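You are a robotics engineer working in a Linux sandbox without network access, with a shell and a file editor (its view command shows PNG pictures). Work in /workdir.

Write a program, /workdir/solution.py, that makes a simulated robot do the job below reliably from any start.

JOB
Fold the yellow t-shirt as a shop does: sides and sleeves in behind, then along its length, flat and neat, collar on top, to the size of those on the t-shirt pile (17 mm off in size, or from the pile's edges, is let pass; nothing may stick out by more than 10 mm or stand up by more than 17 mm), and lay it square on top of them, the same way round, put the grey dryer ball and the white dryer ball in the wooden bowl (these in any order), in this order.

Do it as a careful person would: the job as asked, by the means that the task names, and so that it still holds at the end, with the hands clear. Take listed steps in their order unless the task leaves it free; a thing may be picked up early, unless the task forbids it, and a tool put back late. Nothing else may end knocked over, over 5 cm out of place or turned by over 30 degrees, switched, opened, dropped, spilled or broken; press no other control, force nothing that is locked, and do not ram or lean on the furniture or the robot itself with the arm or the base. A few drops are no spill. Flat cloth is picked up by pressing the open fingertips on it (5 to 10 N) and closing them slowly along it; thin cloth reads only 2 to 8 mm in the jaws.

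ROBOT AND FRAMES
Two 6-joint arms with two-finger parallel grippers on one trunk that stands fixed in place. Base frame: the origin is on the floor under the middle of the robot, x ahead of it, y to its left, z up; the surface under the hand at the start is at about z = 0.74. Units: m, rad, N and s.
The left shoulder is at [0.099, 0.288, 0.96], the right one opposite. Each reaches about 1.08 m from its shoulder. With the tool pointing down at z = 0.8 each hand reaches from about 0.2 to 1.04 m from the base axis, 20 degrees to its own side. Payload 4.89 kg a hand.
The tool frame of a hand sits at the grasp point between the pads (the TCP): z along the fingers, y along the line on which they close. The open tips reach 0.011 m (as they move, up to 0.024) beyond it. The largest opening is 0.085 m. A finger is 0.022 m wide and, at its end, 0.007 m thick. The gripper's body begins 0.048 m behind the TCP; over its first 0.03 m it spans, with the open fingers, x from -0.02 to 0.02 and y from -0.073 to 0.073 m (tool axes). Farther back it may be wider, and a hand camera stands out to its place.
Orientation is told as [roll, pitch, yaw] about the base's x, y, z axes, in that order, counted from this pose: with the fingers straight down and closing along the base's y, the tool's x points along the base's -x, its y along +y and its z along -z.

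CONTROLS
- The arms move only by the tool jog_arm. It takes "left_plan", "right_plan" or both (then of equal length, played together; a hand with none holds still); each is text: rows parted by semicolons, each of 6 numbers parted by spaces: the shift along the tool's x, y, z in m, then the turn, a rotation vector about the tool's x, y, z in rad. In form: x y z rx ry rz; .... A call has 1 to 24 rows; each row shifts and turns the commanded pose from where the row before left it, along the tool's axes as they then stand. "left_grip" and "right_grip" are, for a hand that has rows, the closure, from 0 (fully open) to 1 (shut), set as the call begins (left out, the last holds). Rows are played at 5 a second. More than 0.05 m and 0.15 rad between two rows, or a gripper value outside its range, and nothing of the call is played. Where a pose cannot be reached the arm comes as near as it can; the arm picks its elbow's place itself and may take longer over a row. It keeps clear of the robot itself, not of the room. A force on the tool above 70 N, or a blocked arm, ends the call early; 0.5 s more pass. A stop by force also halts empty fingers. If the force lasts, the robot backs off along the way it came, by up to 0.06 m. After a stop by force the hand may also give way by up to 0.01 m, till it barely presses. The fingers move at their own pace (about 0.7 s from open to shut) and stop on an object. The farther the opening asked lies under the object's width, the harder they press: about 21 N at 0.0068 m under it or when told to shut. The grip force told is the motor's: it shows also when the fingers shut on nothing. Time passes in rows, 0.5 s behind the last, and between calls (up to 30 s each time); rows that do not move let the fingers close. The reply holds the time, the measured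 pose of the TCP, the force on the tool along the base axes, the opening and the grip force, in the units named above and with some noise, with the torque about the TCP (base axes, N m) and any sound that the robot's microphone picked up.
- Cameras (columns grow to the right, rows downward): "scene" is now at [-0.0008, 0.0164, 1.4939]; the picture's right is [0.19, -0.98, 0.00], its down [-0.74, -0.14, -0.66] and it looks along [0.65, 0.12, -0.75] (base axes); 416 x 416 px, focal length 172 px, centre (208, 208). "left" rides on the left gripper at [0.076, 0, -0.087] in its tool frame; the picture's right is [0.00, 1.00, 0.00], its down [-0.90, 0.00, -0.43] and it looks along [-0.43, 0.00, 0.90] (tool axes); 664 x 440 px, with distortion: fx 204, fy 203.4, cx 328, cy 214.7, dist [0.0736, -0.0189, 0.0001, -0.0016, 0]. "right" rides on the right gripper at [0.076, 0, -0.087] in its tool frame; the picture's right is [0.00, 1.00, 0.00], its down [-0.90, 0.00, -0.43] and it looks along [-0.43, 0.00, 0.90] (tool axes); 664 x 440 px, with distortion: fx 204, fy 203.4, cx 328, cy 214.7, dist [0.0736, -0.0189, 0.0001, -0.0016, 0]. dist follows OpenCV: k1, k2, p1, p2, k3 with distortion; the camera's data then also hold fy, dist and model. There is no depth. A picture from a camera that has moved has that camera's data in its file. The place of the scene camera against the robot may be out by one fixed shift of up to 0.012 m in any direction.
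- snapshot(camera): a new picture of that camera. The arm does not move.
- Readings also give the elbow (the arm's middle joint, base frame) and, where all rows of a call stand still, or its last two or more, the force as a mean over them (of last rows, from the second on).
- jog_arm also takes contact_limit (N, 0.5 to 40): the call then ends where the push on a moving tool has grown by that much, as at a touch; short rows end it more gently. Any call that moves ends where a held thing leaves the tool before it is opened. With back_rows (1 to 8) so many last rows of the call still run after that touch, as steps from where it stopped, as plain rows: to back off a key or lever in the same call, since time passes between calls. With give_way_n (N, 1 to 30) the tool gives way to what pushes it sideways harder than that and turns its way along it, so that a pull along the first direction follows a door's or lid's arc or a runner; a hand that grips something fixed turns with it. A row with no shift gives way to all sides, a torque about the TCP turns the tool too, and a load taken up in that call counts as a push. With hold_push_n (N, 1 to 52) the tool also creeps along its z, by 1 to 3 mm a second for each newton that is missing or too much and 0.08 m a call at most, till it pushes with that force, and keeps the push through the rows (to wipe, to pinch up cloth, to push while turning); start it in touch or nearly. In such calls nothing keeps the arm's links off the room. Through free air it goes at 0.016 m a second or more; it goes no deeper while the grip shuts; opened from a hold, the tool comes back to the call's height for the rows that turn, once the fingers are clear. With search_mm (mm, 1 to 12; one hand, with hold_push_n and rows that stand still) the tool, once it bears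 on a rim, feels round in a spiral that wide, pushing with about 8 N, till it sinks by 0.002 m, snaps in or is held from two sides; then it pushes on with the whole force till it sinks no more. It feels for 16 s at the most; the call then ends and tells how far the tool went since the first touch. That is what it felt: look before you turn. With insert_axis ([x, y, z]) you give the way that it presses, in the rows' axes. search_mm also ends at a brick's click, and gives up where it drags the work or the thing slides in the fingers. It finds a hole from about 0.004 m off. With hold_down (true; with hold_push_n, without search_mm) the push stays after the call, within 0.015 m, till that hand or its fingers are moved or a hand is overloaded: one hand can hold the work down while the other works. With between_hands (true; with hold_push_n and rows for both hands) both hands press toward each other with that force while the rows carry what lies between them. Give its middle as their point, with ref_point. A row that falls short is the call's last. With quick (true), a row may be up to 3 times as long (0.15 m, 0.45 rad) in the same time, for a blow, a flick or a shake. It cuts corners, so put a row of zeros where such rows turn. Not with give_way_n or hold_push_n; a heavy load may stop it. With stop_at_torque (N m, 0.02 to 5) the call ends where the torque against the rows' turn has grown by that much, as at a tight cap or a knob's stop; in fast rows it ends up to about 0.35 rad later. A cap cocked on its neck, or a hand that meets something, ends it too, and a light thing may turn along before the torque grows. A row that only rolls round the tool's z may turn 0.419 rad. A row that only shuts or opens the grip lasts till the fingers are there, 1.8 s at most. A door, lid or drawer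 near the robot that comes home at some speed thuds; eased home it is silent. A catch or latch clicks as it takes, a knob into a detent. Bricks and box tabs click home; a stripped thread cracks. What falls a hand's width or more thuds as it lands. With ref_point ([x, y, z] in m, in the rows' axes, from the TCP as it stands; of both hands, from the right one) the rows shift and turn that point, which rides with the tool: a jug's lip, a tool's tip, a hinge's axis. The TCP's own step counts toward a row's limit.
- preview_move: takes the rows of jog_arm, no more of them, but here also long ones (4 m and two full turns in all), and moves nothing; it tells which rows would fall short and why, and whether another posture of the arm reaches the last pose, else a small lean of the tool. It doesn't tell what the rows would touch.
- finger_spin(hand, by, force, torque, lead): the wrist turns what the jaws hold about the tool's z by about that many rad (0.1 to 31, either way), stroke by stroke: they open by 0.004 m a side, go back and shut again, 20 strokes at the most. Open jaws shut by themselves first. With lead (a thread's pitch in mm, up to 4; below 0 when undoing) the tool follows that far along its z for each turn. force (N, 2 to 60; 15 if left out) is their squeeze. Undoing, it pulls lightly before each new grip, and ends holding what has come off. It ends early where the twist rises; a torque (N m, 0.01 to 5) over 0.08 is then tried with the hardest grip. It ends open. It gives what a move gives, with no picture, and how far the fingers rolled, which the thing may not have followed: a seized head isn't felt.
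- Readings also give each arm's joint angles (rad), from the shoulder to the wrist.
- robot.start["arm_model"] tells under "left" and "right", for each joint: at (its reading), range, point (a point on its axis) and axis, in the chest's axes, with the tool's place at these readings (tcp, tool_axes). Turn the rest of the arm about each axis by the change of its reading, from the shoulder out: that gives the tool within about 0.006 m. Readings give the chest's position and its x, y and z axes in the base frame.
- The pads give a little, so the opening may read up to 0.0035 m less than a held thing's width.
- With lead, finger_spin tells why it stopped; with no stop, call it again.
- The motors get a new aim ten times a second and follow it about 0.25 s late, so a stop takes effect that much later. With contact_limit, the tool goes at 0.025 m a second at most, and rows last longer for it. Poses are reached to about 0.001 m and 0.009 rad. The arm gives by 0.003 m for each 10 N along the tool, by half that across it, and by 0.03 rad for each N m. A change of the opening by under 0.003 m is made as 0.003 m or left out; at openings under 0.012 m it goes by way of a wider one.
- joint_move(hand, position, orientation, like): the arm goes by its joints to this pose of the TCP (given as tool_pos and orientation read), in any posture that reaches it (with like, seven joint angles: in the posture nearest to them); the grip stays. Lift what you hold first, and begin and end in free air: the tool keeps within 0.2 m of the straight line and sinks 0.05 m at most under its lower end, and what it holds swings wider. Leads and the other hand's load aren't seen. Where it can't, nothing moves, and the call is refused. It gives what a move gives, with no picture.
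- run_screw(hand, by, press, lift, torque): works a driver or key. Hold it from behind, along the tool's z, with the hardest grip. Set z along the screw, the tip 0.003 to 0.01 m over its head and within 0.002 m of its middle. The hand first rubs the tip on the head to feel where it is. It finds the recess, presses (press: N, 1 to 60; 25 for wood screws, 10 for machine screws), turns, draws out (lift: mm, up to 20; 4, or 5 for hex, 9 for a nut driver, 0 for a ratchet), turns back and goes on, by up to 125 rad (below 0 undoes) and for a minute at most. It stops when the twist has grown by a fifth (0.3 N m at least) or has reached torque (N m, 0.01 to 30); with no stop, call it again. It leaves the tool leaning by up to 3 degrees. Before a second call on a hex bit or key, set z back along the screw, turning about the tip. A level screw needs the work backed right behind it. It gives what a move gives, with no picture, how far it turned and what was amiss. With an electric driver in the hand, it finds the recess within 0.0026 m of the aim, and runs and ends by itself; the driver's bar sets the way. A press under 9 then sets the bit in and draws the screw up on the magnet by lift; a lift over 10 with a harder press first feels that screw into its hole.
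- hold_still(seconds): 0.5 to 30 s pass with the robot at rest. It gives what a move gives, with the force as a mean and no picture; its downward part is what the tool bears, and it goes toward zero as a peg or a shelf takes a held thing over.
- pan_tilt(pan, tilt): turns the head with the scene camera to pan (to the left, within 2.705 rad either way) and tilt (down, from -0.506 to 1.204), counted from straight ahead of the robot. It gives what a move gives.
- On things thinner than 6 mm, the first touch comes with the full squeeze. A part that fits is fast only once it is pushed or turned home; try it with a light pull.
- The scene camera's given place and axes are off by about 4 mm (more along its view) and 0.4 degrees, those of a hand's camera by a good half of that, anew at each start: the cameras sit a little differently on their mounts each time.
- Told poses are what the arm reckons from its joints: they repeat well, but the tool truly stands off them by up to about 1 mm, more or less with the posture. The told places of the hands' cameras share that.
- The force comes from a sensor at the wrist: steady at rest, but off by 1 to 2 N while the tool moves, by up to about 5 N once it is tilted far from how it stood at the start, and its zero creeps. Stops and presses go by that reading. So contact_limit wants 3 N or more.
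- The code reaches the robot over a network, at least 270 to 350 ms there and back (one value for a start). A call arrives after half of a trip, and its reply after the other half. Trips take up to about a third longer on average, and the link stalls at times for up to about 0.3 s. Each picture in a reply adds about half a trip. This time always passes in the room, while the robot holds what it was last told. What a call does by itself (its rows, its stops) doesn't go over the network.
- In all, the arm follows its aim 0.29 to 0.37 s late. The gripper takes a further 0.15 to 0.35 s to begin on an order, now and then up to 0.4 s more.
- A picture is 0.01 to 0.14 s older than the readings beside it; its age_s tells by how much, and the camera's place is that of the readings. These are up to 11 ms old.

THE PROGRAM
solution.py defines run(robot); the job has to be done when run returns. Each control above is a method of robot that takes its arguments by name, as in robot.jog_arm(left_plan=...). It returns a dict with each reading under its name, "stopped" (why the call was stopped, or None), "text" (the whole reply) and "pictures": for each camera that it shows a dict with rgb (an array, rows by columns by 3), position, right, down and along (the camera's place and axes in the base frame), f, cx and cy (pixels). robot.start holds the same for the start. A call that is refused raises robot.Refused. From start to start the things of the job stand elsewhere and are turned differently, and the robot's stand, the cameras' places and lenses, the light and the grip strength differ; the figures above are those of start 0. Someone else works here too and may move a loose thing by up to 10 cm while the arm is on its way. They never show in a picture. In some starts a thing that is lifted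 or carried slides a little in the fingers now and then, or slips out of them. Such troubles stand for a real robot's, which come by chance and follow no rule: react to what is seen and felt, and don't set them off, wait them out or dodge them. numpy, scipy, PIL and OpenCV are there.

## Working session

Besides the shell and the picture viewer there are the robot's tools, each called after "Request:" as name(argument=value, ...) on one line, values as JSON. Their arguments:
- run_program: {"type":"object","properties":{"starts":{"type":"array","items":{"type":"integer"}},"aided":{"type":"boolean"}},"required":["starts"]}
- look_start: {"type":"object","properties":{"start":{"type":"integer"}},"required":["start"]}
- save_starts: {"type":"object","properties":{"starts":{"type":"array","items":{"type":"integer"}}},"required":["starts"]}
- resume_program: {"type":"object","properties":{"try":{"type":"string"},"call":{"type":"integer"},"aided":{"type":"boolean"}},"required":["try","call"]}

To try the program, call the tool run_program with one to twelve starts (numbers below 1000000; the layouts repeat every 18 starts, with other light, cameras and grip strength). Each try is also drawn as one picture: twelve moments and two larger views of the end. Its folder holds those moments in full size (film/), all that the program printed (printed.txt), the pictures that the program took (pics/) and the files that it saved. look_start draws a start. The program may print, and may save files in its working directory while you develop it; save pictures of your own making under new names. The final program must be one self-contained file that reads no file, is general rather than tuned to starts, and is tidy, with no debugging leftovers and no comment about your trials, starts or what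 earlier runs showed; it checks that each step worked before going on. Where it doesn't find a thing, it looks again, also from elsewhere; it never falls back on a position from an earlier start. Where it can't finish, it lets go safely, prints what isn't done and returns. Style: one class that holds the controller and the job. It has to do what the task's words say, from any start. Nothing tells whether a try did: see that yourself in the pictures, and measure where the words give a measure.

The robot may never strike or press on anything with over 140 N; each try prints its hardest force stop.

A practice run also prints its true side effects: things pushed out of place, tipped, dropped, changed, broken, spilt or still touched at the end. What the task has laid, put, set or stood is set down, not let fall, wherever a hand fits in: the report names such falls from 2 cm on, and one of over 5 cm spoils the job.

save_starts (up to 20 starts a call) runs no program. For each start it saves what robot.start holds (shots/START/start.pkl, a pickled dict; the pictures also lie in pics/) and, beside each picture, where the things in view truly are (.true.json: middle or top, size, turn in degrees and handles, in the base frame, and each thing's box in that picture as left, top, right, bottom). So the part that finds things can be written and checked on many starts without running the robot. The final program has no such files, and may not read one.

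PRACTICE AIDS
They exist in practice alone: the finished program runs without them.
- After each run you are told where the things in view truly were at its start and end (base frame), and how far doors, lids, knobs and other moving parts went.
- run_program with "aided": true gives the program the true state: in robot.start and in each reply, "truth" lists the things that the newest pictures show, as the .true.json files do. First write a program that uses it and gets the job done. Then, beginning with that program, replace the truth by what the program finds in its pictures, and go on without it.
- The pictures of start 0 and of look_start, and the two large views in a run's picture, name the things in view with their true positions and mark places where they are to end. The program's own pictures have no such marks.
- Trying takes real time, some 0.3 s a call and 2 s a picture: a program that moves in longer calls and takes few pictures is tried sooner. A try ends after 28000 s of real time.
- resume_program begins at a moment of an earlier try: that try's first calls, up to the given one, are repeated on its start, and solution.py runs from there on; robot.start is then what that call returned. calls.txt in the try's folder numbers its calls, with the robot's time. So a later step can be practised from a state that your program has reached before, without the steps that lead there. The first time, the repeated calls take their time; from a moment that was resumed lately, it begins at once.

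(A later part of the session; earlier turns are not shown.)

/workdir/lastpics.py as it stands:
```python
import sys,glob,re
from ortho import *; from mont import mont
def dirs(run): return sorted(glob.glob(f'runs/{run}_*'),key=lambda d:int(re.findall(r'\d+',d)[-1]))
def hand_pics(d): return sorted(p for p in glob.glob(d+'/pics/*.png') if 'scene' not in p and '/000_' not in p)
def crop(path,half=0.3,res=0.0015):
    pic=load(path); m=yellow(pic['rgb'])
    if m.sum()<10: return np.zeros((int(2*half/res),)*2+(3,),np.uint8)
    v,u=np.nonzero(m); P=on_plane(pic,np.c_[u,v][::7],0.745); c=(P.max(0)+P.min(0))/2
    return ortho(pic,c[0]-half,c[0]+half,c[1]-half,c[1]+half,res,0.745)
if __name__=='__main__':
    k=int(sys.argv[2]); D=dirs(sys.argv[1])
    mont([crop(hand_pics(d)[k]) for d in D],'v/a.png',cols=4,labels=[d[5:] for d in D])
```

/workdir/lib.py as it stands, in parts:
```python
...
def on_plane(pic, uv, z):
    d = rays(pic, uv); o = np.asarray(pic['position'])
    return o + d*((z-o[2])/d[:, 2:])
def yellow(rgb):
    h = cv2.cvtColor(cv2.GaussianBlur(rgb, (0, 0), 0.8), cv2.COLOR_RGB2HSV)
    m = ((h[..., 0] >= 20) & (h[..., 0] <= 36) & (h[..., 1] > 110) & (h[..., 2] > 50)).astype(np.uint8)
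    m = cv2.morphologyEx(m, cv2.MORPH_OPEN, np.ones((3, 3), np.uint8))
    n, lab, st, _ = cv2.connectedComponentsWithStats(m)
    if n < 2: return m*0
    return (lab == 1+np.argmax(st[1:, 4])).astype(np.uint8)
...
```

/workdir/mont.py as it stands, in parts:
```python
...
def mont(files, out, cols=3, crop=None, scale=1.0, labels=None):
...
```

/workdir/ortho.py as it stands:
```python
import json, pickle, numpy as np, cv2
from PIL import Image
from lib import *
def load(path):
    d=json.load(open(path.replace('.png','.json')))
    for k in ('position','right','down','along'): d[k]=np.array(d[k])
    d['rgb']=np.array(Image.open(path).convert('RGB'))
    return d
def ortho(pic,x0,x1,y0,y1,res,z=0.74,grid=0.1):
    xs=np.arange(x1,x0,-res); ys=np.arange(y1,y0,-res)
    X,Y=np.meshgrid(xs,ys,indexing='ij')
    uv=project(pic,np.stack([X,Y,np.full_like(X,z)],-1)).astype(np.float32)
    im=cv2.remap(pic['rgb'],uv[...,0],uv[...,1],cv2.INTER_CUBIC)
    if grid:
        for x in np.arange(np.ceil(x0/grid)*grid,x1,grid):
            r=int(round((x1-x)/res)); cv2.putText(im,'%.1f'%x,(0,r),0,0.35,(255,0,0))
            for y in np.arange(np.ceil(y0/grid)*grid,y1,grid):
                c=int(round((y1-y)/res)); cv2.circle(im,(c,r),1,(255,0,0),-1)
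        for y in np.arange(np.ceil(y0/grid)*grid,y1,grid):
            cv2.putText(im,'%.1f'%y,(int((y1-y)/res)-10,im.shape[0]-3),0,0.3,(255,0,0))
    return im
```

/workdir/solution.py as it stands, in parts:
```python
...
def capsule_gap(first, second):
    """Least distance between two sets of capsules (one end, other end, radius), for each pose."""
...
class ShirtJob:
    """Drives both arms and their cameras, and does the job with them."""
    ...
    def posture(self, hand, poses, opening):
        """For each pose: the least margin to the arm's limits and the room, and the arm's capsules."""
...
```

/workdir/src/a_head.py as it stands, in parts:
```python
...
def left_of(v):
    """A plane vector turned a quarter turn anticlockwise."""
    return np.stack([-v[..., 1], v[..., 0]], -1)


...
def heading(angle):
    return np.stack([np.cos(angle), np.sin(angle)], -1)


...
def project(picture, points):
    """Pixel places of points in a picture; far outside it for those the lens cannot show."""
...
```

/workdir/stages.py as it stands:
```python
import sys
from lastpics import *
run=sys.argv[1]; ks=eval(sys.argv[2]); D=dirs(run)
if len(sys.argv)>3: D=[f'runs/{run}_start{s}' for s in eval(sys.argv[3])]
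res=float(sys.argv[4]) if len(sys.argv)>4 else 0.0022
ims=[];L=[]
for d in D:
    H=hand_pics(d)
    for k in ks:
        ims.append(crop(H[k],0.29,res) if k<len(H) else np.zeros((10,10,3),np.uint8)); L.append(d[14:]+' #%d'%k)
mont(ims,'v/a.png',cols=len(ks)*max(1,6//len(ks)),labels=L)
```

```bash
cd /workdir; cat > endpics.py <<'E'
import sys
from lastpics import *
run=sys.argv[1]; S=eval(sys.argv[2]); ks=eval(sys.argv[3]); half=float(sys.argv[4]); res=float(sys.argv[5]); ims=[];L=[]
for s in S:
    H=hand_pics(f'runs/{run}_start{s}')
    for k in ks: ims.append(crop(H[k],half,res)); L.append('%d #%d'%(s,k%len(H)))
mont(ims,'v/a.png',cols=int(sys.argv[6]),labels=L)
E
python3 endpics.py 013 '[0,12,30,16,15,11,17,6,4]' '[-8,-6,-4,-2]' 0.26 0.0022 8; for s in 0 18 12 30 16 34 15 33 11 17 6 4; do echo "== $s $(grep -E '^fit' runs/013_start$s/log.txt | awk '{printf "%s ", $2}') | $(grep PIC runs/013_start$s/log.txt | awk '{printf "%s ", $4}') | $(grep -E 'widths|length|HALT' runs/013_start$s/log.txt | tr -d '\n')"; done
```

```text
== 0 0.31 0.46 0.78 1.12  | 0.813 0.785 0.78 0.768 0.768 0.769 0.769 0.776 0.776 0.819 0.819  |    widths [0.1858 0.1778]   length 0.4398
== 18 0.32 0.41 0.92 0.97 0.38 0.47 0.37  | 0.813 0.774 0.77 0.771 0.784 0.783 0.804 0.804  | HALT the shirt could not be spread flat
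== 12 0.32 0.36 0.57 0.83 1.14  | 0.813 0.79 0.79 0.786 0.781 0.77 0.77 0.767 0.767 0.771 0.771 0.82 0.82  |    widths [0.1963 0.1907]   length 0.434
== 30 0.33 0.40 0.73 0.91 1.07  | 0.813 0.786 0.786 0.769 0.769 0.777 0.777 0.774 0.774 0.774 0.774 0.825 0.825  |    widths [0.1908 0.1852]   length 0.4388
== 16 0.31 0.44 0.71 0.92 1.10  | 0.813 0.786 0.786 0.771 0.778 0.788 0.788 0.795 0.795 0.795 0.794 0.794 0.832 0.832  |    widths [0.1572 0.2426]   length 0.4412
== 34 0.33 0.37 0.65 0.85 1.14  | 0.813 0.781 0.781 0.769 0.773 0.776 0.776 0.776 0.776  | 
== 15 0.31 0.41 0.65 0.89 1.14  | 0.813 0.781 0.781 0.771 0.774 0.771 0.771 0.767 0.767 0.768 0.768 0.82 0.82  |    widths [0.188  0.1848]   length 0.4303
== 33 0.33 0.39 0.76 0.86 0.99 0.35 0.54  | 0.813 0.778 0.778 0.769 0.772 0.775 0.79 0.79 0.777  | HALT the shirt could not be spread flat
== 11 0.32 0.37 0.79 0.90 1.15  | 0.813 0.783 0.783 0.771 0.771 0.772 0.772 0.772 0.772 0.771 0.771 0.822 0.822  |    widths [0.1847 0.189 ]   length 0.4461
== 17 0.33 0.36 0.73 0.85 1.17  | 0.813 0.789 0.789 0.77 0.773 0.77 0.77 0.77 0.77 0.768 0.768 0.82 0.82  |    widths [0.1945 0.2003]   length 0.4339
== 6 0.32 0.39 0.58 0.90 1.05  | 0.813 0.785 0.785 0.776 0.779 0.765 0.765 0.767 0.767 0.772 0.772 0.814 0.814  |    widths [0.1884 0.1915]   length 0.4422
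== 4 0.33 0.36 0.66 0.93 1.14  | 0.813 0.787 0.787 0.771 0.778 0.776 0.776 0.772 0.772 0.77 0.77 0.815 0.815  |    widths [0.1868 0.1851]   length 0.4433
```

View /workdir/v/a.png

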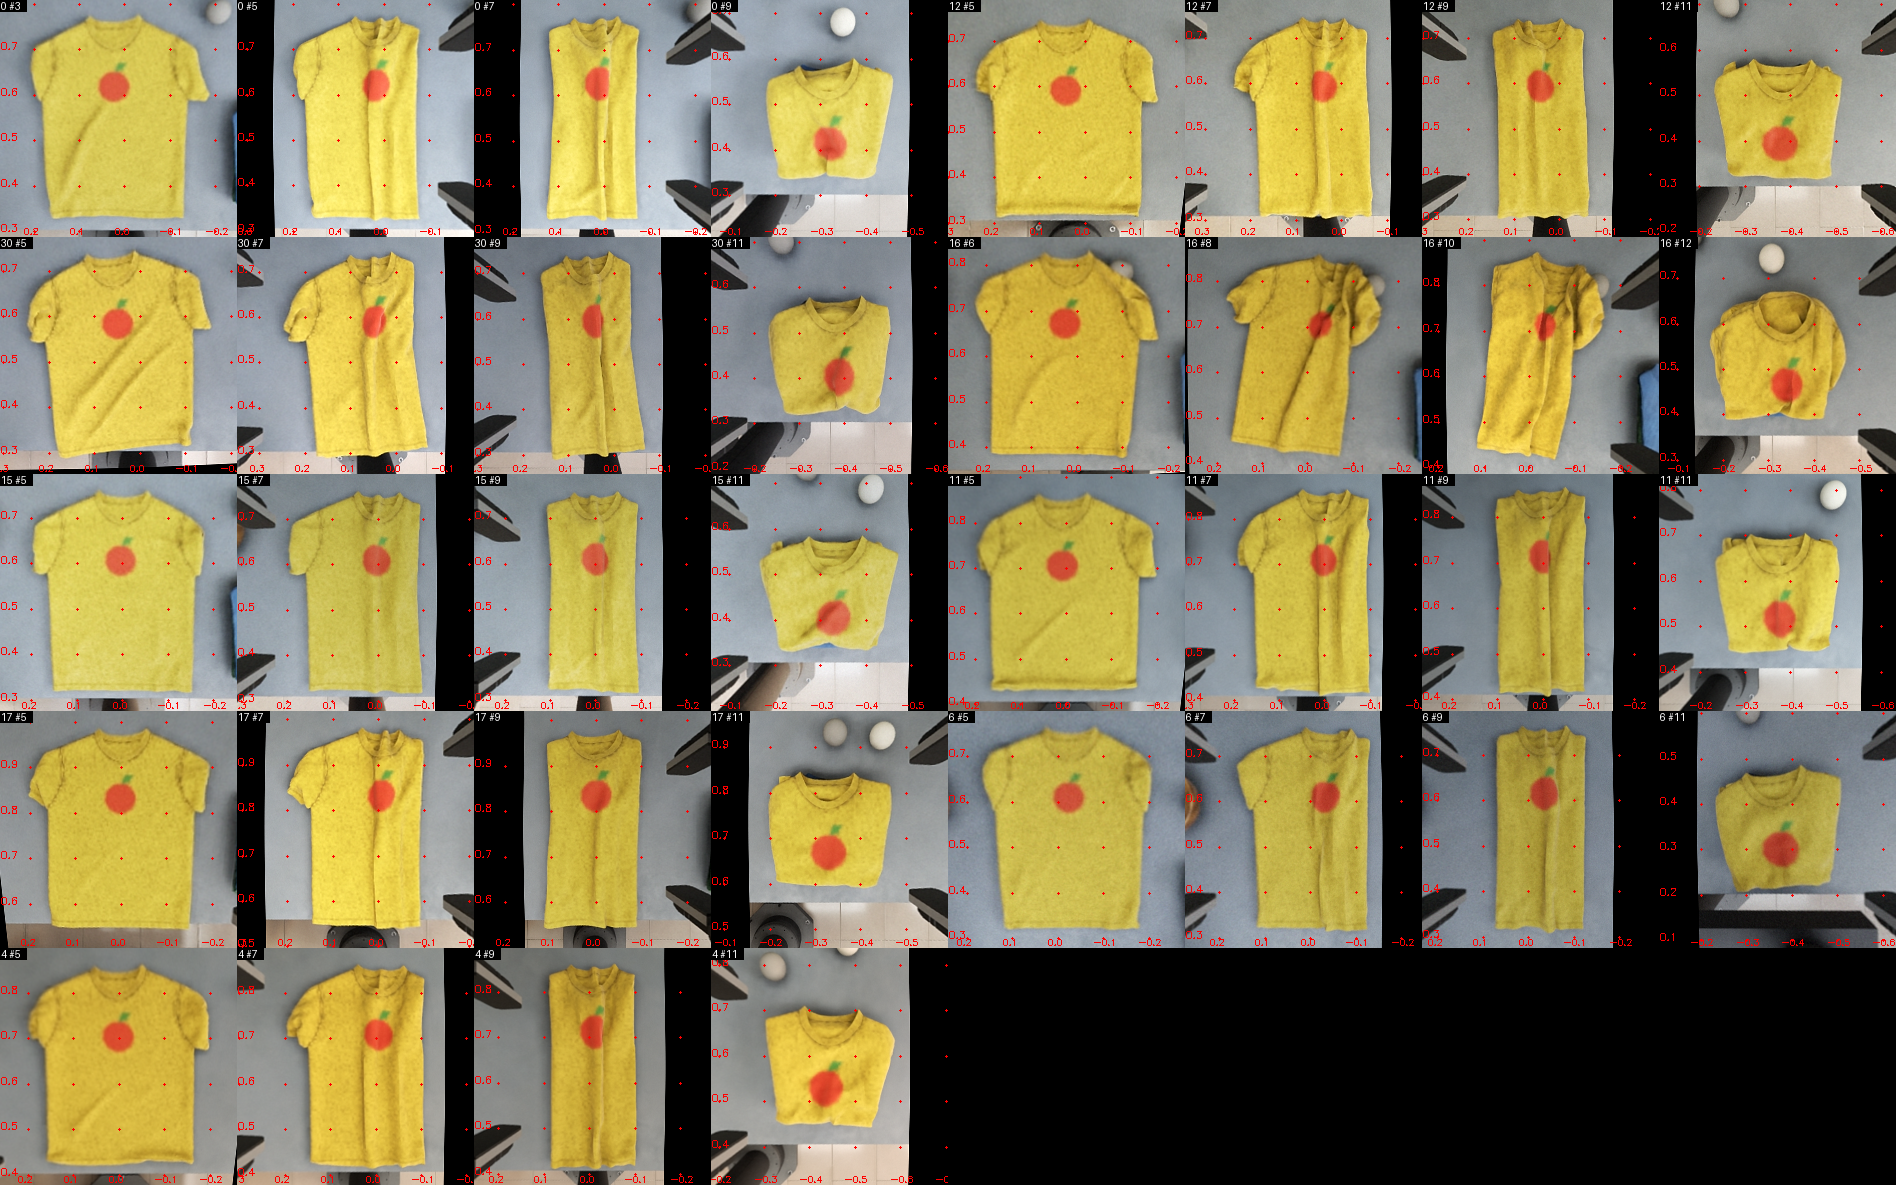

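```bash
cd /workdir; cat > stereo.py <<'E'
import sys,re,json
from lastpics import *
exec(open('src/a_head.py').read())
def heights(a,b,mid,half,z0,z1,res=0.001,sig=5):
    s=np.arange(-half,half,res); X,Y=np.meshgrid(mid[0]-s,mid[1]-s,indexing='ij')
    def hp(p):
        g=p['rgb'].astype(np.float32).mean(2); g=np.log(g+5); return cv2.GaussianBlur(g,(0,0),0.7)-cv2.GaussianBlur(g,(0,0),2.5)
    A,B=hp(a),hp(b); Z=np.arange(z0,z1,0.001); C=[]; G=lambda x:cv2.GaussianBlur(x,(0,0),sig)
    for z in Z:
        P=np.dstack([X,Y,np.full_like(X,z)]); v=[]
        for p,im in ((a,A),(b,B)):
            uv=project(p,P).astype(np.float32); v.append(cv2.remap(im,uv[...,0],uv[...,1],cv2.INTER_CUBIC))
        C.append(G(v[0]*v[1])/np.sqrt(G(v[0]**2)*G(v[1]**2)+1e-12))
    C=np.array(C); H=Z[C.argmax(0)]; H=cv2.medianBlur(H.astype(np.float32),5)
    uv=project(a,np.dstack([X,Y,H])).astype(np.float32); rgb=cv2.remap(a['rgb'],uv[...,0],uv[...,1],cv2.INTER_LINEAR)
    return H,C.max(0),rgb,X,Y
def pile_of(d):
    m=re.findall(r'folded blue t-shirt \[([^\]]*)\] (\S+)',open(d+'/log.txt').read())[-1]
    return np.array(eval(m[0]))[:2],np.radians(float(m[1])+90)
def show(d,k,onpile,res=0.001):
    Hs=hand_pics(d); a,b=load(Hs[k]),load(Hs[k+1]); base=0.782 if onpile else 0.74
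    v,u=np.nonzero(yellow(a['rgb'])); P=on_plane(a,np.c_[u,v][::7],base+0.01); mid=(P.max(0)+P.min(0))/2; half=0.15 if onpile else 0.24
    if onpile: mid,ang=pile_of(d)
    H,c,rgb,X,Y=heights(a,b,mid,half,base-0.005,base+0.06,res,0.005/res)
    flat=cv2.remap(a['rgb'],*project(a,np.dstack([X,Y,np.full_like(X,base+0.014)])).astype(np.float32).transpose(2,0,1),cv2.INTER_LINEAR)
    col=cv2.applyColorMap(np.uint8(np.clip((H-base)/0.04,0,1)*255),cv2.COLORMAP_JET)[...,::-1].copy(); col[(yellow(flat)==0)|(c<0.25)]=0
    if onpile:
        u=heading(ang); box=np.array([mid+i*u*0.1145+j*left_of(u)*0.0945 for i,j in ((1,1),(1,-1),(-1,-1),(-1,1))])
        for im in (col,flat): cv2.polylines(im,[np.int32((mid+half-box)[:,::-1]/res)],True,(255,255,255) if im is col else (0,0,0),1)
    return flat,col
if __name__=='__main__':
    run=sys.argv[1]; ims=[];L=[]
    for s in eval(sys.argv[2]):
        for k,onp in eval(sys.argv[3]):
            ims+=list(show(f'runs/{run}_start{s}',k,onp,float(sys.argv[4]))); L+=['%d %d'%(s,k),'0..40mm']
    mont(ims,'v/a.png',cols=int(sys.argv[5]),labels=L)
E
time python3 stereo.py 013 '[0,12,30,15,11,17,6,4]' '[(-2,1)]' 0.001 6
for s in 0 11 17 6 16; do echo == $s; grep -B1 -E "short by|blocked|left the" runs/013_start$s/log.txt | cut -c1-420; done
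```

```text
== 0
[1962] t 128.0 n16 o0.000  |l [0.376, -0.243, 0.788, 1.571, -0.55, 0.2] F1.7 w0.0067 |r [0.376, -0.391, 0.788, 1.571, -0.204, -0.4] F1.7 w0.0045
[2002] t 131.7 n9 o0.030  |l [0.337, -0.244, 0.888, 1.574, -0.552, 0.2] F0.5 w0.03 |r [0.337, -0.39, 0.884, 1.577, -0.287, -0.213] F-0.1 w0.0305 right hand out of reach, approached as far as the arm can: row 9 (row 9: the arm would meet the robot's body; short by 0.004 m and 0.017 rad)
== 11
[1674] t 120.5 n16 o0.000  |l [0.815, 0.085, 0.744, 0.01, -0.007, 0.7] F-0.3 w0.0036 |r [0.439, 0.081, 0.744, 0.01, -0.007, 0.7] F-1.5 w0.0044
[1704] t 123.1 n8 o0.022  |l [0.814, 0.12, 0.843, 0.012, -0.006, 0.698] F-0.8 w0.0216 |r [0.439, 0.117, 0.826, 0.01, 0.042, 0.784] F-2.7 w0.0224 right hand out of reach, approached as far as the arm can: row 8 (row 8: the arm would meet the other arm; short by 0.017 m and 0.017 rad)
[1707] t 124.9 n4 o0.040  |r [0.439, 0.116, 0.829, 0.011, 0.071, 0.784] F-3.0 w0.0404 right hand out of reach, approached as far as the arm can: row 1 (row 1: the arm would meet the other arm; short by 0.025 m and 0.087 rad)
== 17
[1685] t 127.6 n4 o0.000  |l [0.933, 0.095, 0.739, -0.024, -0.1, 0.002] F7.0 w0.004 |r [0.56, 0.104, 0.739, -0.024, 0.0, 0.0] F8.0 w0.004
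[1771] t 131.8 n16 o0.000  |l [0.932, 0.08, 0.743, -0.028, -0.207, 0.707] F1.5 w0.004 |r [0.558, 0.083, 0.748, -0.023, 0.025, 0.689] F1.4 w0.004 right hand out of reach, approached as far as the arm can: row 16 (row 16: the arm would meet the other arm; short by 0.008 m and 0.017 rad)
[1788] t 133.0 n3 o0.000  |l [0.933, 0.08, 0.769, -0.025, -0.206, 0.704] F0.4 w0.004 |r [0.559, 0.083, 0.752, -0.021, 0.035, 0.704] F0.9 w0.004 right hand out of reach, approached as far as the arm can: row 1 (row 1: the arm would meet the other arm; short by 0.017 m and 0.105 rad)
== 6
[1939] t 148.5 n16 o0.000  |l [0.256, -0.294, 0.788, 1.641, 0.189, 0.524] F2.7 w0.0041 |r [0.267, -0.453, 0.788, -1.501, 0.132, -0.459] F0.2 w0.0052
[1975] t 151.6 n14 o0.030 stopped in row 12 (left hand): the arm was blocked (arm near the other |l [0.217, -0.297, 0.835, 1.645, 0.339, 0.748] F1.0 w0.03 |r [0.227, -0.455, 0.834, -1.502, 0.292, -0.337] F-0.2 w0.03 left hand out of reach, approached as far as the arm can: row 11 (row 11: the arm would meet the other arm; short by 0.004 m and 0.017 rad)
[1977] t 153.3 n7 o0.040  |l [0.218, -0.298, 0.837, 1.647, 0.342, 0.755] F0.6 w0.04 |r [0.228, -0.457, 0.843, -1.507, 0.341, -0.241] F-0.6 w0.04 left hand out of reach, approached as far as the arm can: row 1 (row 1: the arm would meet the other arm; short by 0.006 m and 0.017 rad)
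== 16
[1528] t 106.4 n16 o0.000  |l [0.398, -0.049, 0.744, -0.033, -0.023, -0.7] F1.2 w0.0023 |r [0.784, -0.062, 0.744, -0.033, -0.023, -0.7] F31.8 w0.0352
[1588] t 108.9 n8 o0.022 stopped in row 8 (right hand): the held thing left the tool; the comma |l [0.397, -0.084, 0.82, -0.032, -0.022, -0.695] F0.3 w0.0224 |r [0.783, -0.097, 0.821, -0.035, -0.024, -0.7] F-0.7 w0.0352
--
[1849] t 134.1 n16 o0.000  |l [0.815, 0.065, 0.744, -0.111, 0.077, 0.696] F-0.6 w0.0023 |r [0.455, 0.105, 0.744, -0.111, 0.077, 0.696] F-0.8 w0.002
[1867] t 136.6 n8 o0.022  |l [0.818, 0.101, 0.812, -0.109, 0.073, 0.693] F-1.6 w0.0224 |r [0.458, 0.14, 0.786, -0.107, 0.097, 0.737] F-0.1 w0.022 right hand out of reach, approached as far as the arm can: row 7 (row 7: the arm would meet the other arm; short by 0.027 m and 0.035 rad)
[1869] t 138.1 n5 o0.040  |l [0.818, 0.101, 0.857, -0.11, -0.002, 0.696] F-2.1 w0.0404 |r [0.458, 0.14, 0.826, -0.109, 0.127, 0.688] F-0.2 w0.04 right hand out of reach, approached as far as the arm can: row 2 (row 2: the arm would meet the other arm; short by 0.021 m and 0.035 rad)
real	0m5.701s
user	0m5.620s
sys	0m0.273s
```

View /workdir/v/a.png

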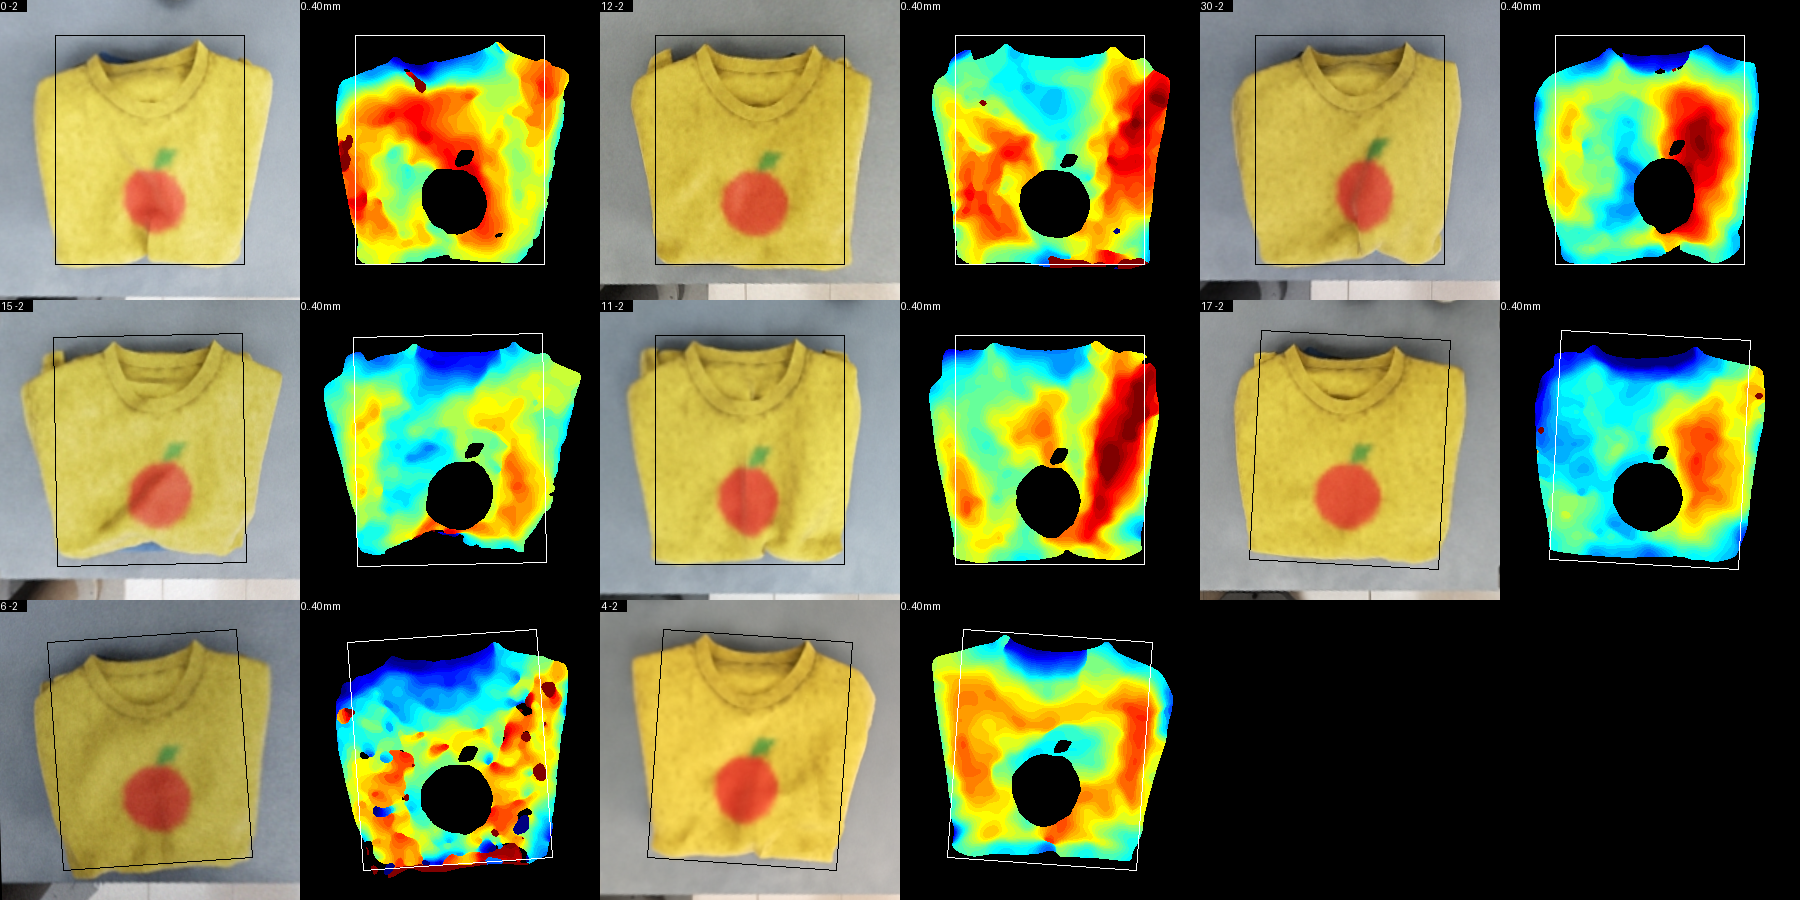

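```bash
cd /workdir; python3 stereo.py 013 '[0,12,15,11,17,4]' '[(-8,0),(-4,0)]' 0.0016 8; cat > dbg3.py <<'E'
import pickle
exec(open('/workdir/solution.py').read())
class R: pass
r=R(); r.start=pickle.load(open('/workdir/shots/0/start.pkl','rb')); c=ShirtJob(r)
for L,R in (([0.814, 0.12, 0.843, 0.012, -0.006, 0.698],[0.439, 0.117, 0.826, 0.01, 0.042, 0.784]),([0.932, 0.08, 0.743, -0.028, -0.207, 0.707],[0.558, 0.083, 0.748, -0.023, 0.025, 0.689]),
  ([0.217, -0.297, 0.835, 1.645, 0.339, 0.748],[0.227, -0.455, 0.834, -1.502, 0.292, -0.337]),([0.818, 0.101, 0.812, -0.109, 0.073, 0.693],[0.458, 0.14, 0.786, -0.107, 0.097, 0.737]),([0.337, -0.244, 0.888, 1.574, -0.552, 0.2],[0.337, -0.39, 0.884, 1.577, -0.287, -0.213])):
    (m1,a),(m2,b)=c.posture('left',np.array(L),0.02),c.posture('right',np.array(R),0.02)
    G=np.array([[capsule_gap((a[0][:,[i]],a[1][:,[i]],a[2][[i]]),(b[0][:,[j]],b[1][:,[j]],b[2][[j]]))[0] for j in range(10)] for i in range(10)])
    print(np.round([m1[0],m2[0]],3),[(int(k//10),int(k%10),round(G.flat[k],3)) for k in np.argsort(G,axis=None)[:4]])
G=np.array([[capsule_gap((b[0][:,[i]],b[1][:,[i]],b[2][[i]]),(b[0][:,[j]],b[1][:,[j]],b[2][[j]]))[0] for j in (8,9)] for i in range(6)]); print(np.round(G.T,3), np.round(b[0][0,4:6],3), np.round(b[1][0,4:6],3))
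E
python3 dbg3.py; python3 -c "
import json;d=json.load(open('/workdir/shots/0/pics/000_left.true.json'));d=d if isinstance(d,list) else d.get('things',d)
print([t for t in d if 'yellow' in t['name']])"; grep PIC runs/013_start17/log.txt | tail -1
```

```text
[0.026 0.05 ] [(8, 5, np.float64(0.032)), (8, 4, np.float64(0.032)), (7, 5, np.float64(0.051)), (7, 4, np.float64(0.051))]
[0.024 0.033] [(7, 5, np.float64(0.018)), (7, 4, np.float64(0.018)), (8, 4, np.float64(0.03)), (8, 5, np.float64(0.03))]
[ 0.01  -0.005] [(3, 8, np.float64(0.023)), (2, 8, np.float64(0.029)), (1, 8, np.float64(0.037)), (0, 8, np.float64(0.05))]
[0.026 0.038] [(8, 5, np.float64(0.045)), (8, 4, np.float64(0.045)), (7, 5, np.float64(0.058)), (7, 4, np.float64(0.058))]
[0.023 0.014] [(4, 8, np.float64(0.023)), (0, 8, np.float64(0.027)), (3, 8, np.float64(0.032)), (5, 8, np.float64(0.033))]
[[0.06  0.083 0.039 0.076 0.057 0.057]
 [0.122 0.157 0.104 0.142 0.105 0.062]] [[ 0.196 -0.371  1.137]
 [ 0.081 -0.473  1.137]] [[ 0.262 -0.445  1.14 ]
 [ 0.196 -0.371  1.137]]
[{'name': 'yellow t-shirt', 'centre': [0.494, 0.42, 0.766], 'corners': [[0.603, 0.341, 0.747], [0.515, 0.532, 0.748], [0.379, 0.442, 0.745], [0.441, 0.334, 0.771]], 'top_z': 0.813, 'own_corners': [[0.513, 0.415, 0.741], [0.472, 0.468, 0.741], [0.446, 0.502, 0.745], [0.568, 0.355, 0.741]], 'lies_open': 0.24, 'neck': [0.48, 0.534, 0.741], 'box': [273, 55, 399, 185]}]
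  PIC right top 0.82 own [[0.822, -0.248, 0.775], [0.811, -0.427, 0.784], [0.747, -0.362, 0.797], [0.751, -0.31, 0.79]] neck [0.815, -0.326, 0.787] corners [[0.828, -0.238, 0.772], [0.62, -0.23, 0.79], [0.611, -0.422, 0.792], [0.801, -0.445, 0.781]]
```

View /workdir/v/a.png

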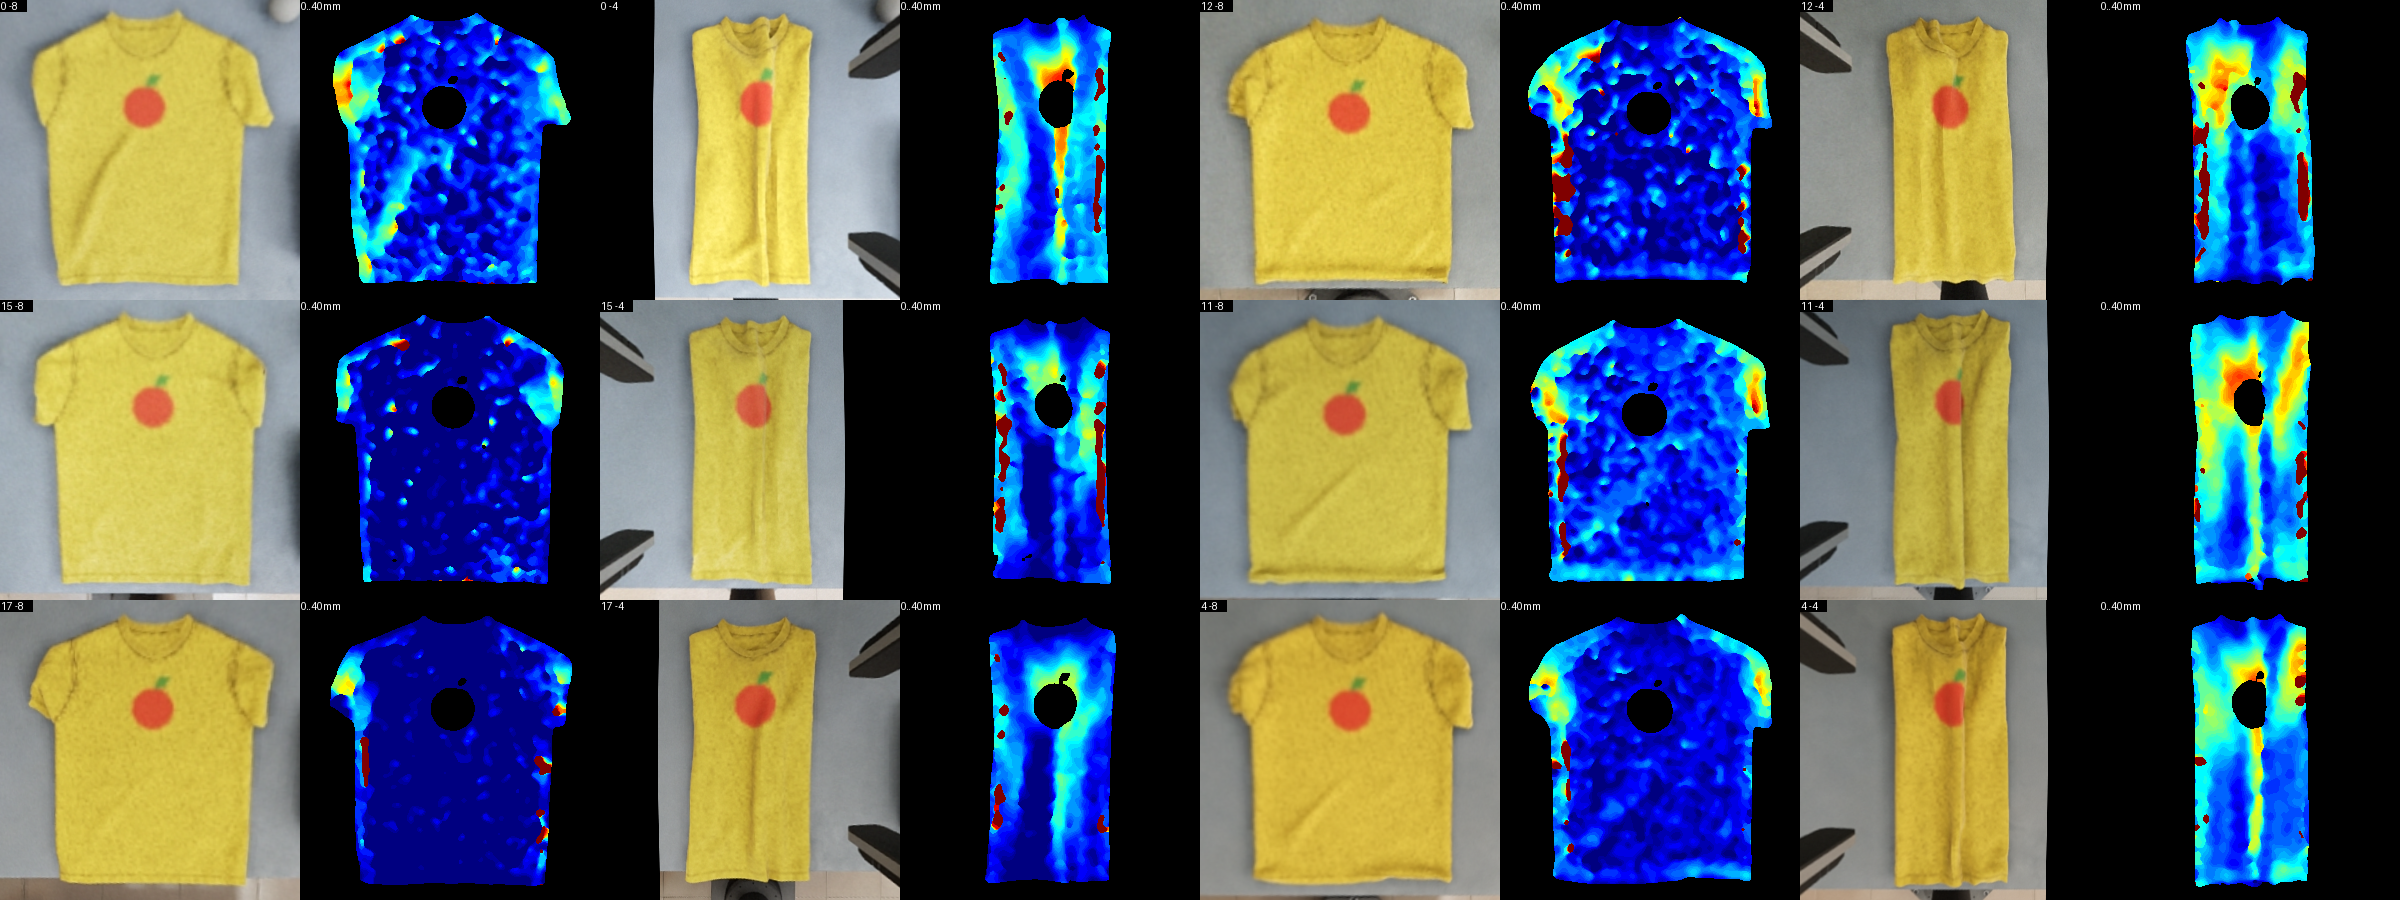

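```bash
cd /workdir; python3 stages.py 013 '[1,2,3,4,5,6,7]' '[18,33,0,6]' 0.0022; grep -E "^fit" runs/013_start18/log.txt runs/013_start33/log.txt | cut -c1-110
```

```text
runs/013_start18/log.txt:fit 0.32 hem 0.00 neck 0.00 top [0.98 0.  ] area 0.037 print 0 [0.014 0.226]
runs/013_start18/log.txt:fit 0.41 hem 0.00 neck 0.00 top [0.89 0.37] area 0.059 print 1 [0.022 0.056]
runs/013_start18/log.txt:fit 0.92 hem 1.00 neck 0.00 top [0.62 0.53] area 0.103 print 0 [0.058 0.056]
runs/013_start18/log.txt:fit 0.97 hem 0.60 neck 1.00 top [0.46 0.31] area 0.136 print 1 [0.055 0.056]
runs/013_start18/log.txt:fit 0.38 hem 0.00 neck 0.74 top [0.8  0.03] area 0.050 print 0 [0.028 0.11 ]
runs/013_start18/log.txt:fit 0.47 hem 0.81 neck 0.00 top [0.  0.1] area 0.062 print 0 [0.306 0.159]
runs/013_start18/log.txt:fit 0.37 hem 1.00 neck 0.00 top [0. 0.] area 0.045 print 0 [0.274 0.241]
runs/013_start33/log.txt:fit 0.33 hem 0.00 neck 0.00 top [0.99 0.  ] area 0.036 print 0 [0.013 0.23 ]
runs/013_start33/log.txt:fit 0.39 hem 0.00 neck 0.83 top [0.62 0.47] area 0.056 print 0 [0.031 0.047]
runs/013_start33/log.txt:fit 0.76 hem 0.00 neck 0.71 top [0.58 1.  ] area 0.098 print 0 [0.033 0.007]
runs/013_start33/log.txt:fit 0.86 hem 1.00 neck 0.00 top [0.79 0.47] area 0.100 print 0 [0.04  0.071]
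runs/013_start33/log.txt:fit 0.99 hem 0.55 neck 1.00 top [0.34 0.34] area 0.134 print 1 [0.055 0.063]
runs/013_start33/log.txt:fit 0.35 hem 0.00 neck 0.76 top [0.47 0.54] area 0.055 print 0 [0.039 0.044]
runs/013_start33/log.txt:fit 0.54 hem 0.00 neck 0.71 top [0.07 0.92] area 0.087 print 1 [0.107 0.017]
```

View /workdir/v/a.png

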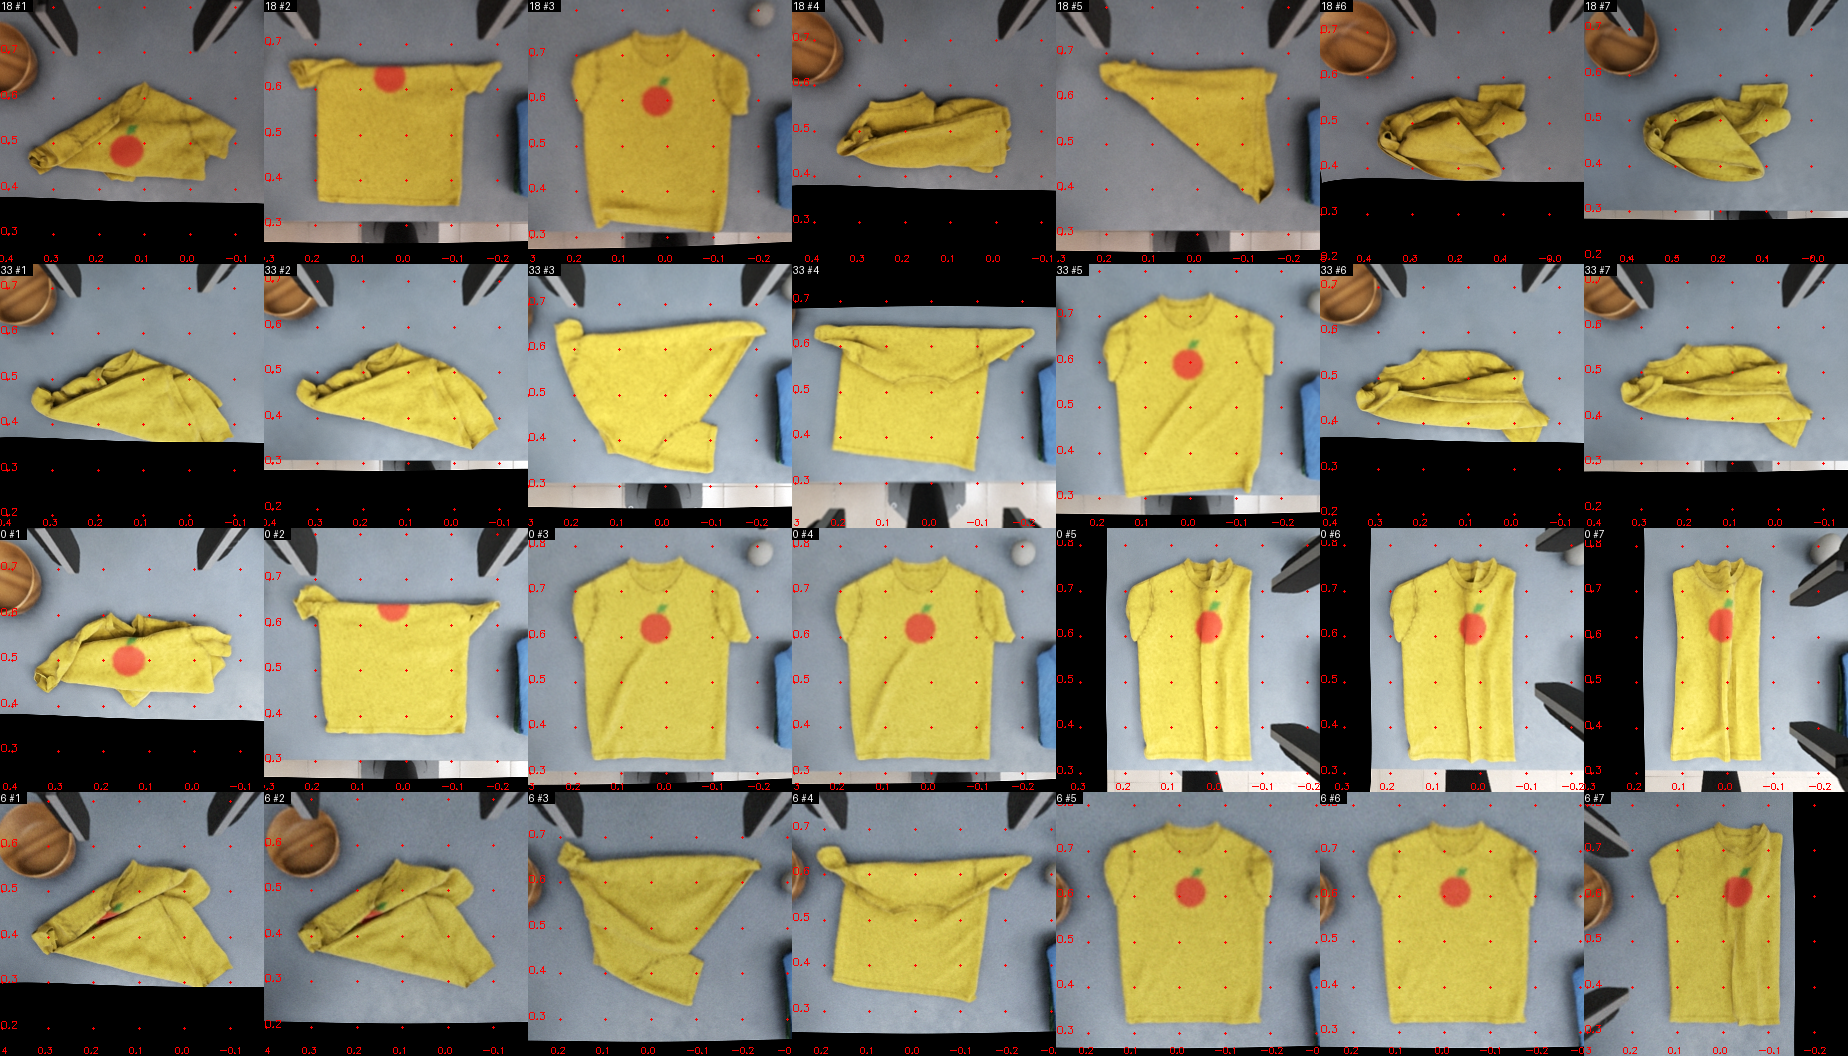

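```bash
cd /workdir; nproc; cat > solution.py <<'E'
import time, os
def run(robot):
    print('begin', time.time(), os.getcwd(), sorted(robot.start.keys()))
    for _ in range(3): robot.hold_still(seconds=10)
    print('end', time.time())
E
head -12 runs/013_start12/calls.txt | cut -c1-120
```

```text
2
1 1.4 s jog_arm
2 1.8 s snapshot
3 4.6 s jog_arm
4 6.8 s jog_arm
5 9.1 s jog_arm
6 14.2 s jog_arm
7 19.2 s jog_arm
8 21.7 s jog_arm
9 24.4 s jog_arm
10 24.7 s snapshot
11 26.4 s jog_arm
12 26.7 s snapshot
```

Request:
resume_program(try="013_start12", call=2, aided=true)

```text
start 12: the program ran to its end; ended at 35 s after 3 calls; force stops 0; side effects: none; picture: runs/014_start12/film.png
truly, at the start (base frame, m): yellow t-shirt middle [0.477, 0.449, 0.766], its own corners (two of the hem, then the upper outer ends) [[0.496, 0.446, 0.741], [0.452, 0.497, 0.741], [0.424, 0.528, 0.745], [0.555, 0.389, 0.741]], the middle of its top edge [0.456, 0.562, 0.741], 24% lying open; grey dryer ball middle [0.694, -0.265, 0.765], turned -92.0 degrees; bowl top [0.694, 0.431, 0.746], turned -115.0 degrees; white dryer ball middle [0.758, -0.379, 0.765], turned -70.0 degrees; wooden bowl middle [0.694, 0.431, 0.763], turned -115.0 degrees; folded blue t-shirt middle [0.456, -0.371, 0.771], turned -90.0 degrees; folded green t-shirt middle [0.455, -0.38, 0.75], turned -93.0 degrees; laundry whitener box middle [0.94, 0.65, 0.825], turned -84.0 degrees
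truly, at the end (base frame, m): yellow t-shirt middle [0.477, 0.449, 0.766], its own corners (two of the hem, then the upper outer ends) [[0.496, 0.446, 0.741], [0.452, 0.497, 0.741], [0.424, 0.528, 0.745], [0.555, 0.389, 0.741]], the middle of its top edge [0.456, 0.562, 0.741], 24% lying open; grey dryer ball middle [0.694, -0.265, 0.765], turned -92.0 degrees; bowl top [0.694, 0.431, 0.746], turned -115.0 degrees; white dryer ball middle [0.758, -0.379, 0.765], turned -70.0 degrees; wooden bowl middle [0.694, 0.431, 0.763], turned -115.0 degrees; folded blue t-shirt middle [0.456, -0.371, 0.771], turned -90.0 degrees; folded green t-shirt middle [0.455, -0.38, 0.75], turned -93.0 degrees
begin 1798303907.7049654 /workdir/runs/014_start12 ['arm_model', 'chest axes', 'chest position', 'head pan, tilt', 'left_elbow', 'left_finger_force', 'left_grip_width', 'left_joint angles', 'left_orientation', 'left_tool_pos', 'left_torque', 'left_wrist_force', 'pictures', 'right_elbow', 'right_finger_force', 'right_grip_width', 'right_joint angles', 'right_orientation', 'right_tool_pos', 'right_torque', 'right_wrist_force', 'stopped', 'taken', 'text', 'time_s', 'truth']
end 1798303938.3625593
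```

Request:
resume_program(try="013_start11", call=2, aided=true)

```text
start 11: the program ran to its end; ended at 36 s after 3 calls; force stops 0; side effects: none; picture: runs/015_start11/film.png
truly, at the start (base frame, m): yellow t-shirt middle [0.578, 0.351, 0.766], its own corners (two of the hem, then the upper outer ends) [[0.597, 0.348, 0.741], [0.553, 0.398, 0.741], [0.524, 0.43, 0.745], [0.657, 0.292, 0.741]], the middle of its top edge [0.556, 0.464, 0.741], 24% lying open; grey dryer ball middle [0.875, -0.294, 0.765], turned -76.0 degrees; bowl top [0.744, 0.371, 0.746], turned -99.0 degrees; white dryer ball middle [0.771, -0.487, 0.765], turned -63.0 degrees; wooden bowl middle [0.744, 0.371, 0.763], turned -99.0 degrees; folded blue t-shirt middle [0.576, -0.378, 0.771], turned -90.0 degrees; folded green t-shirt middle [0.574, -0.387, 0.75], turned -93.0 degrees
truly, at the end (base frame, m): yellow t-shirt middle [0.578, 0.351, 0.766], its own corners (two of the hem, then the upper outer ends) [[0.597, 0.348, 0.741], [0.553, 0.398, 0.741], [0.524, 0.43, 0.745], [0.657, 0.292, 0.741]], the middle of its top edge [0.556, 0.464, 0.741], 24% lying open; grey dryer ball middle [0.875, -0.294, 0.765], turned -76.0 degrees; bowl top [0.744, 0.371, 0.746], turned -99.0 degrees; white dryer ball middle [0.771, -0.487, 0.765], turned -63.0 degrees; wooden bowl middle [0.744, 0.371, 0.763], turned -99.0 degrees; folded blue t-shirt middle [0.576, -0.378, 0.771], turned -90.0 degrees; folded green t-shirt middle [0.574, -0.387, 0.75], turned -93.0 degrees
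begin 1798304008.9705398 /workdir/runs/015_start11 ['arm_model', 'chest axes', 'chest position', 'head pan, tilt', 'left_elbow', 'left_finger_force', 'left_grip_width', 'left_joint angles', 'left_orientation', 'left_tool_pos', 'left_torque', 'left_wrist_force', 'pictures', 'right_elbow', 'right_finger_force', 'right_grip_width', 'right_joint angles', 'right_orientation', 'right_tool_pos', 'right_torque', 'right_wrist_force', 'stopped', 'taken', 'text', 'time_s', 'truth']
end 1798304050.3259013
```

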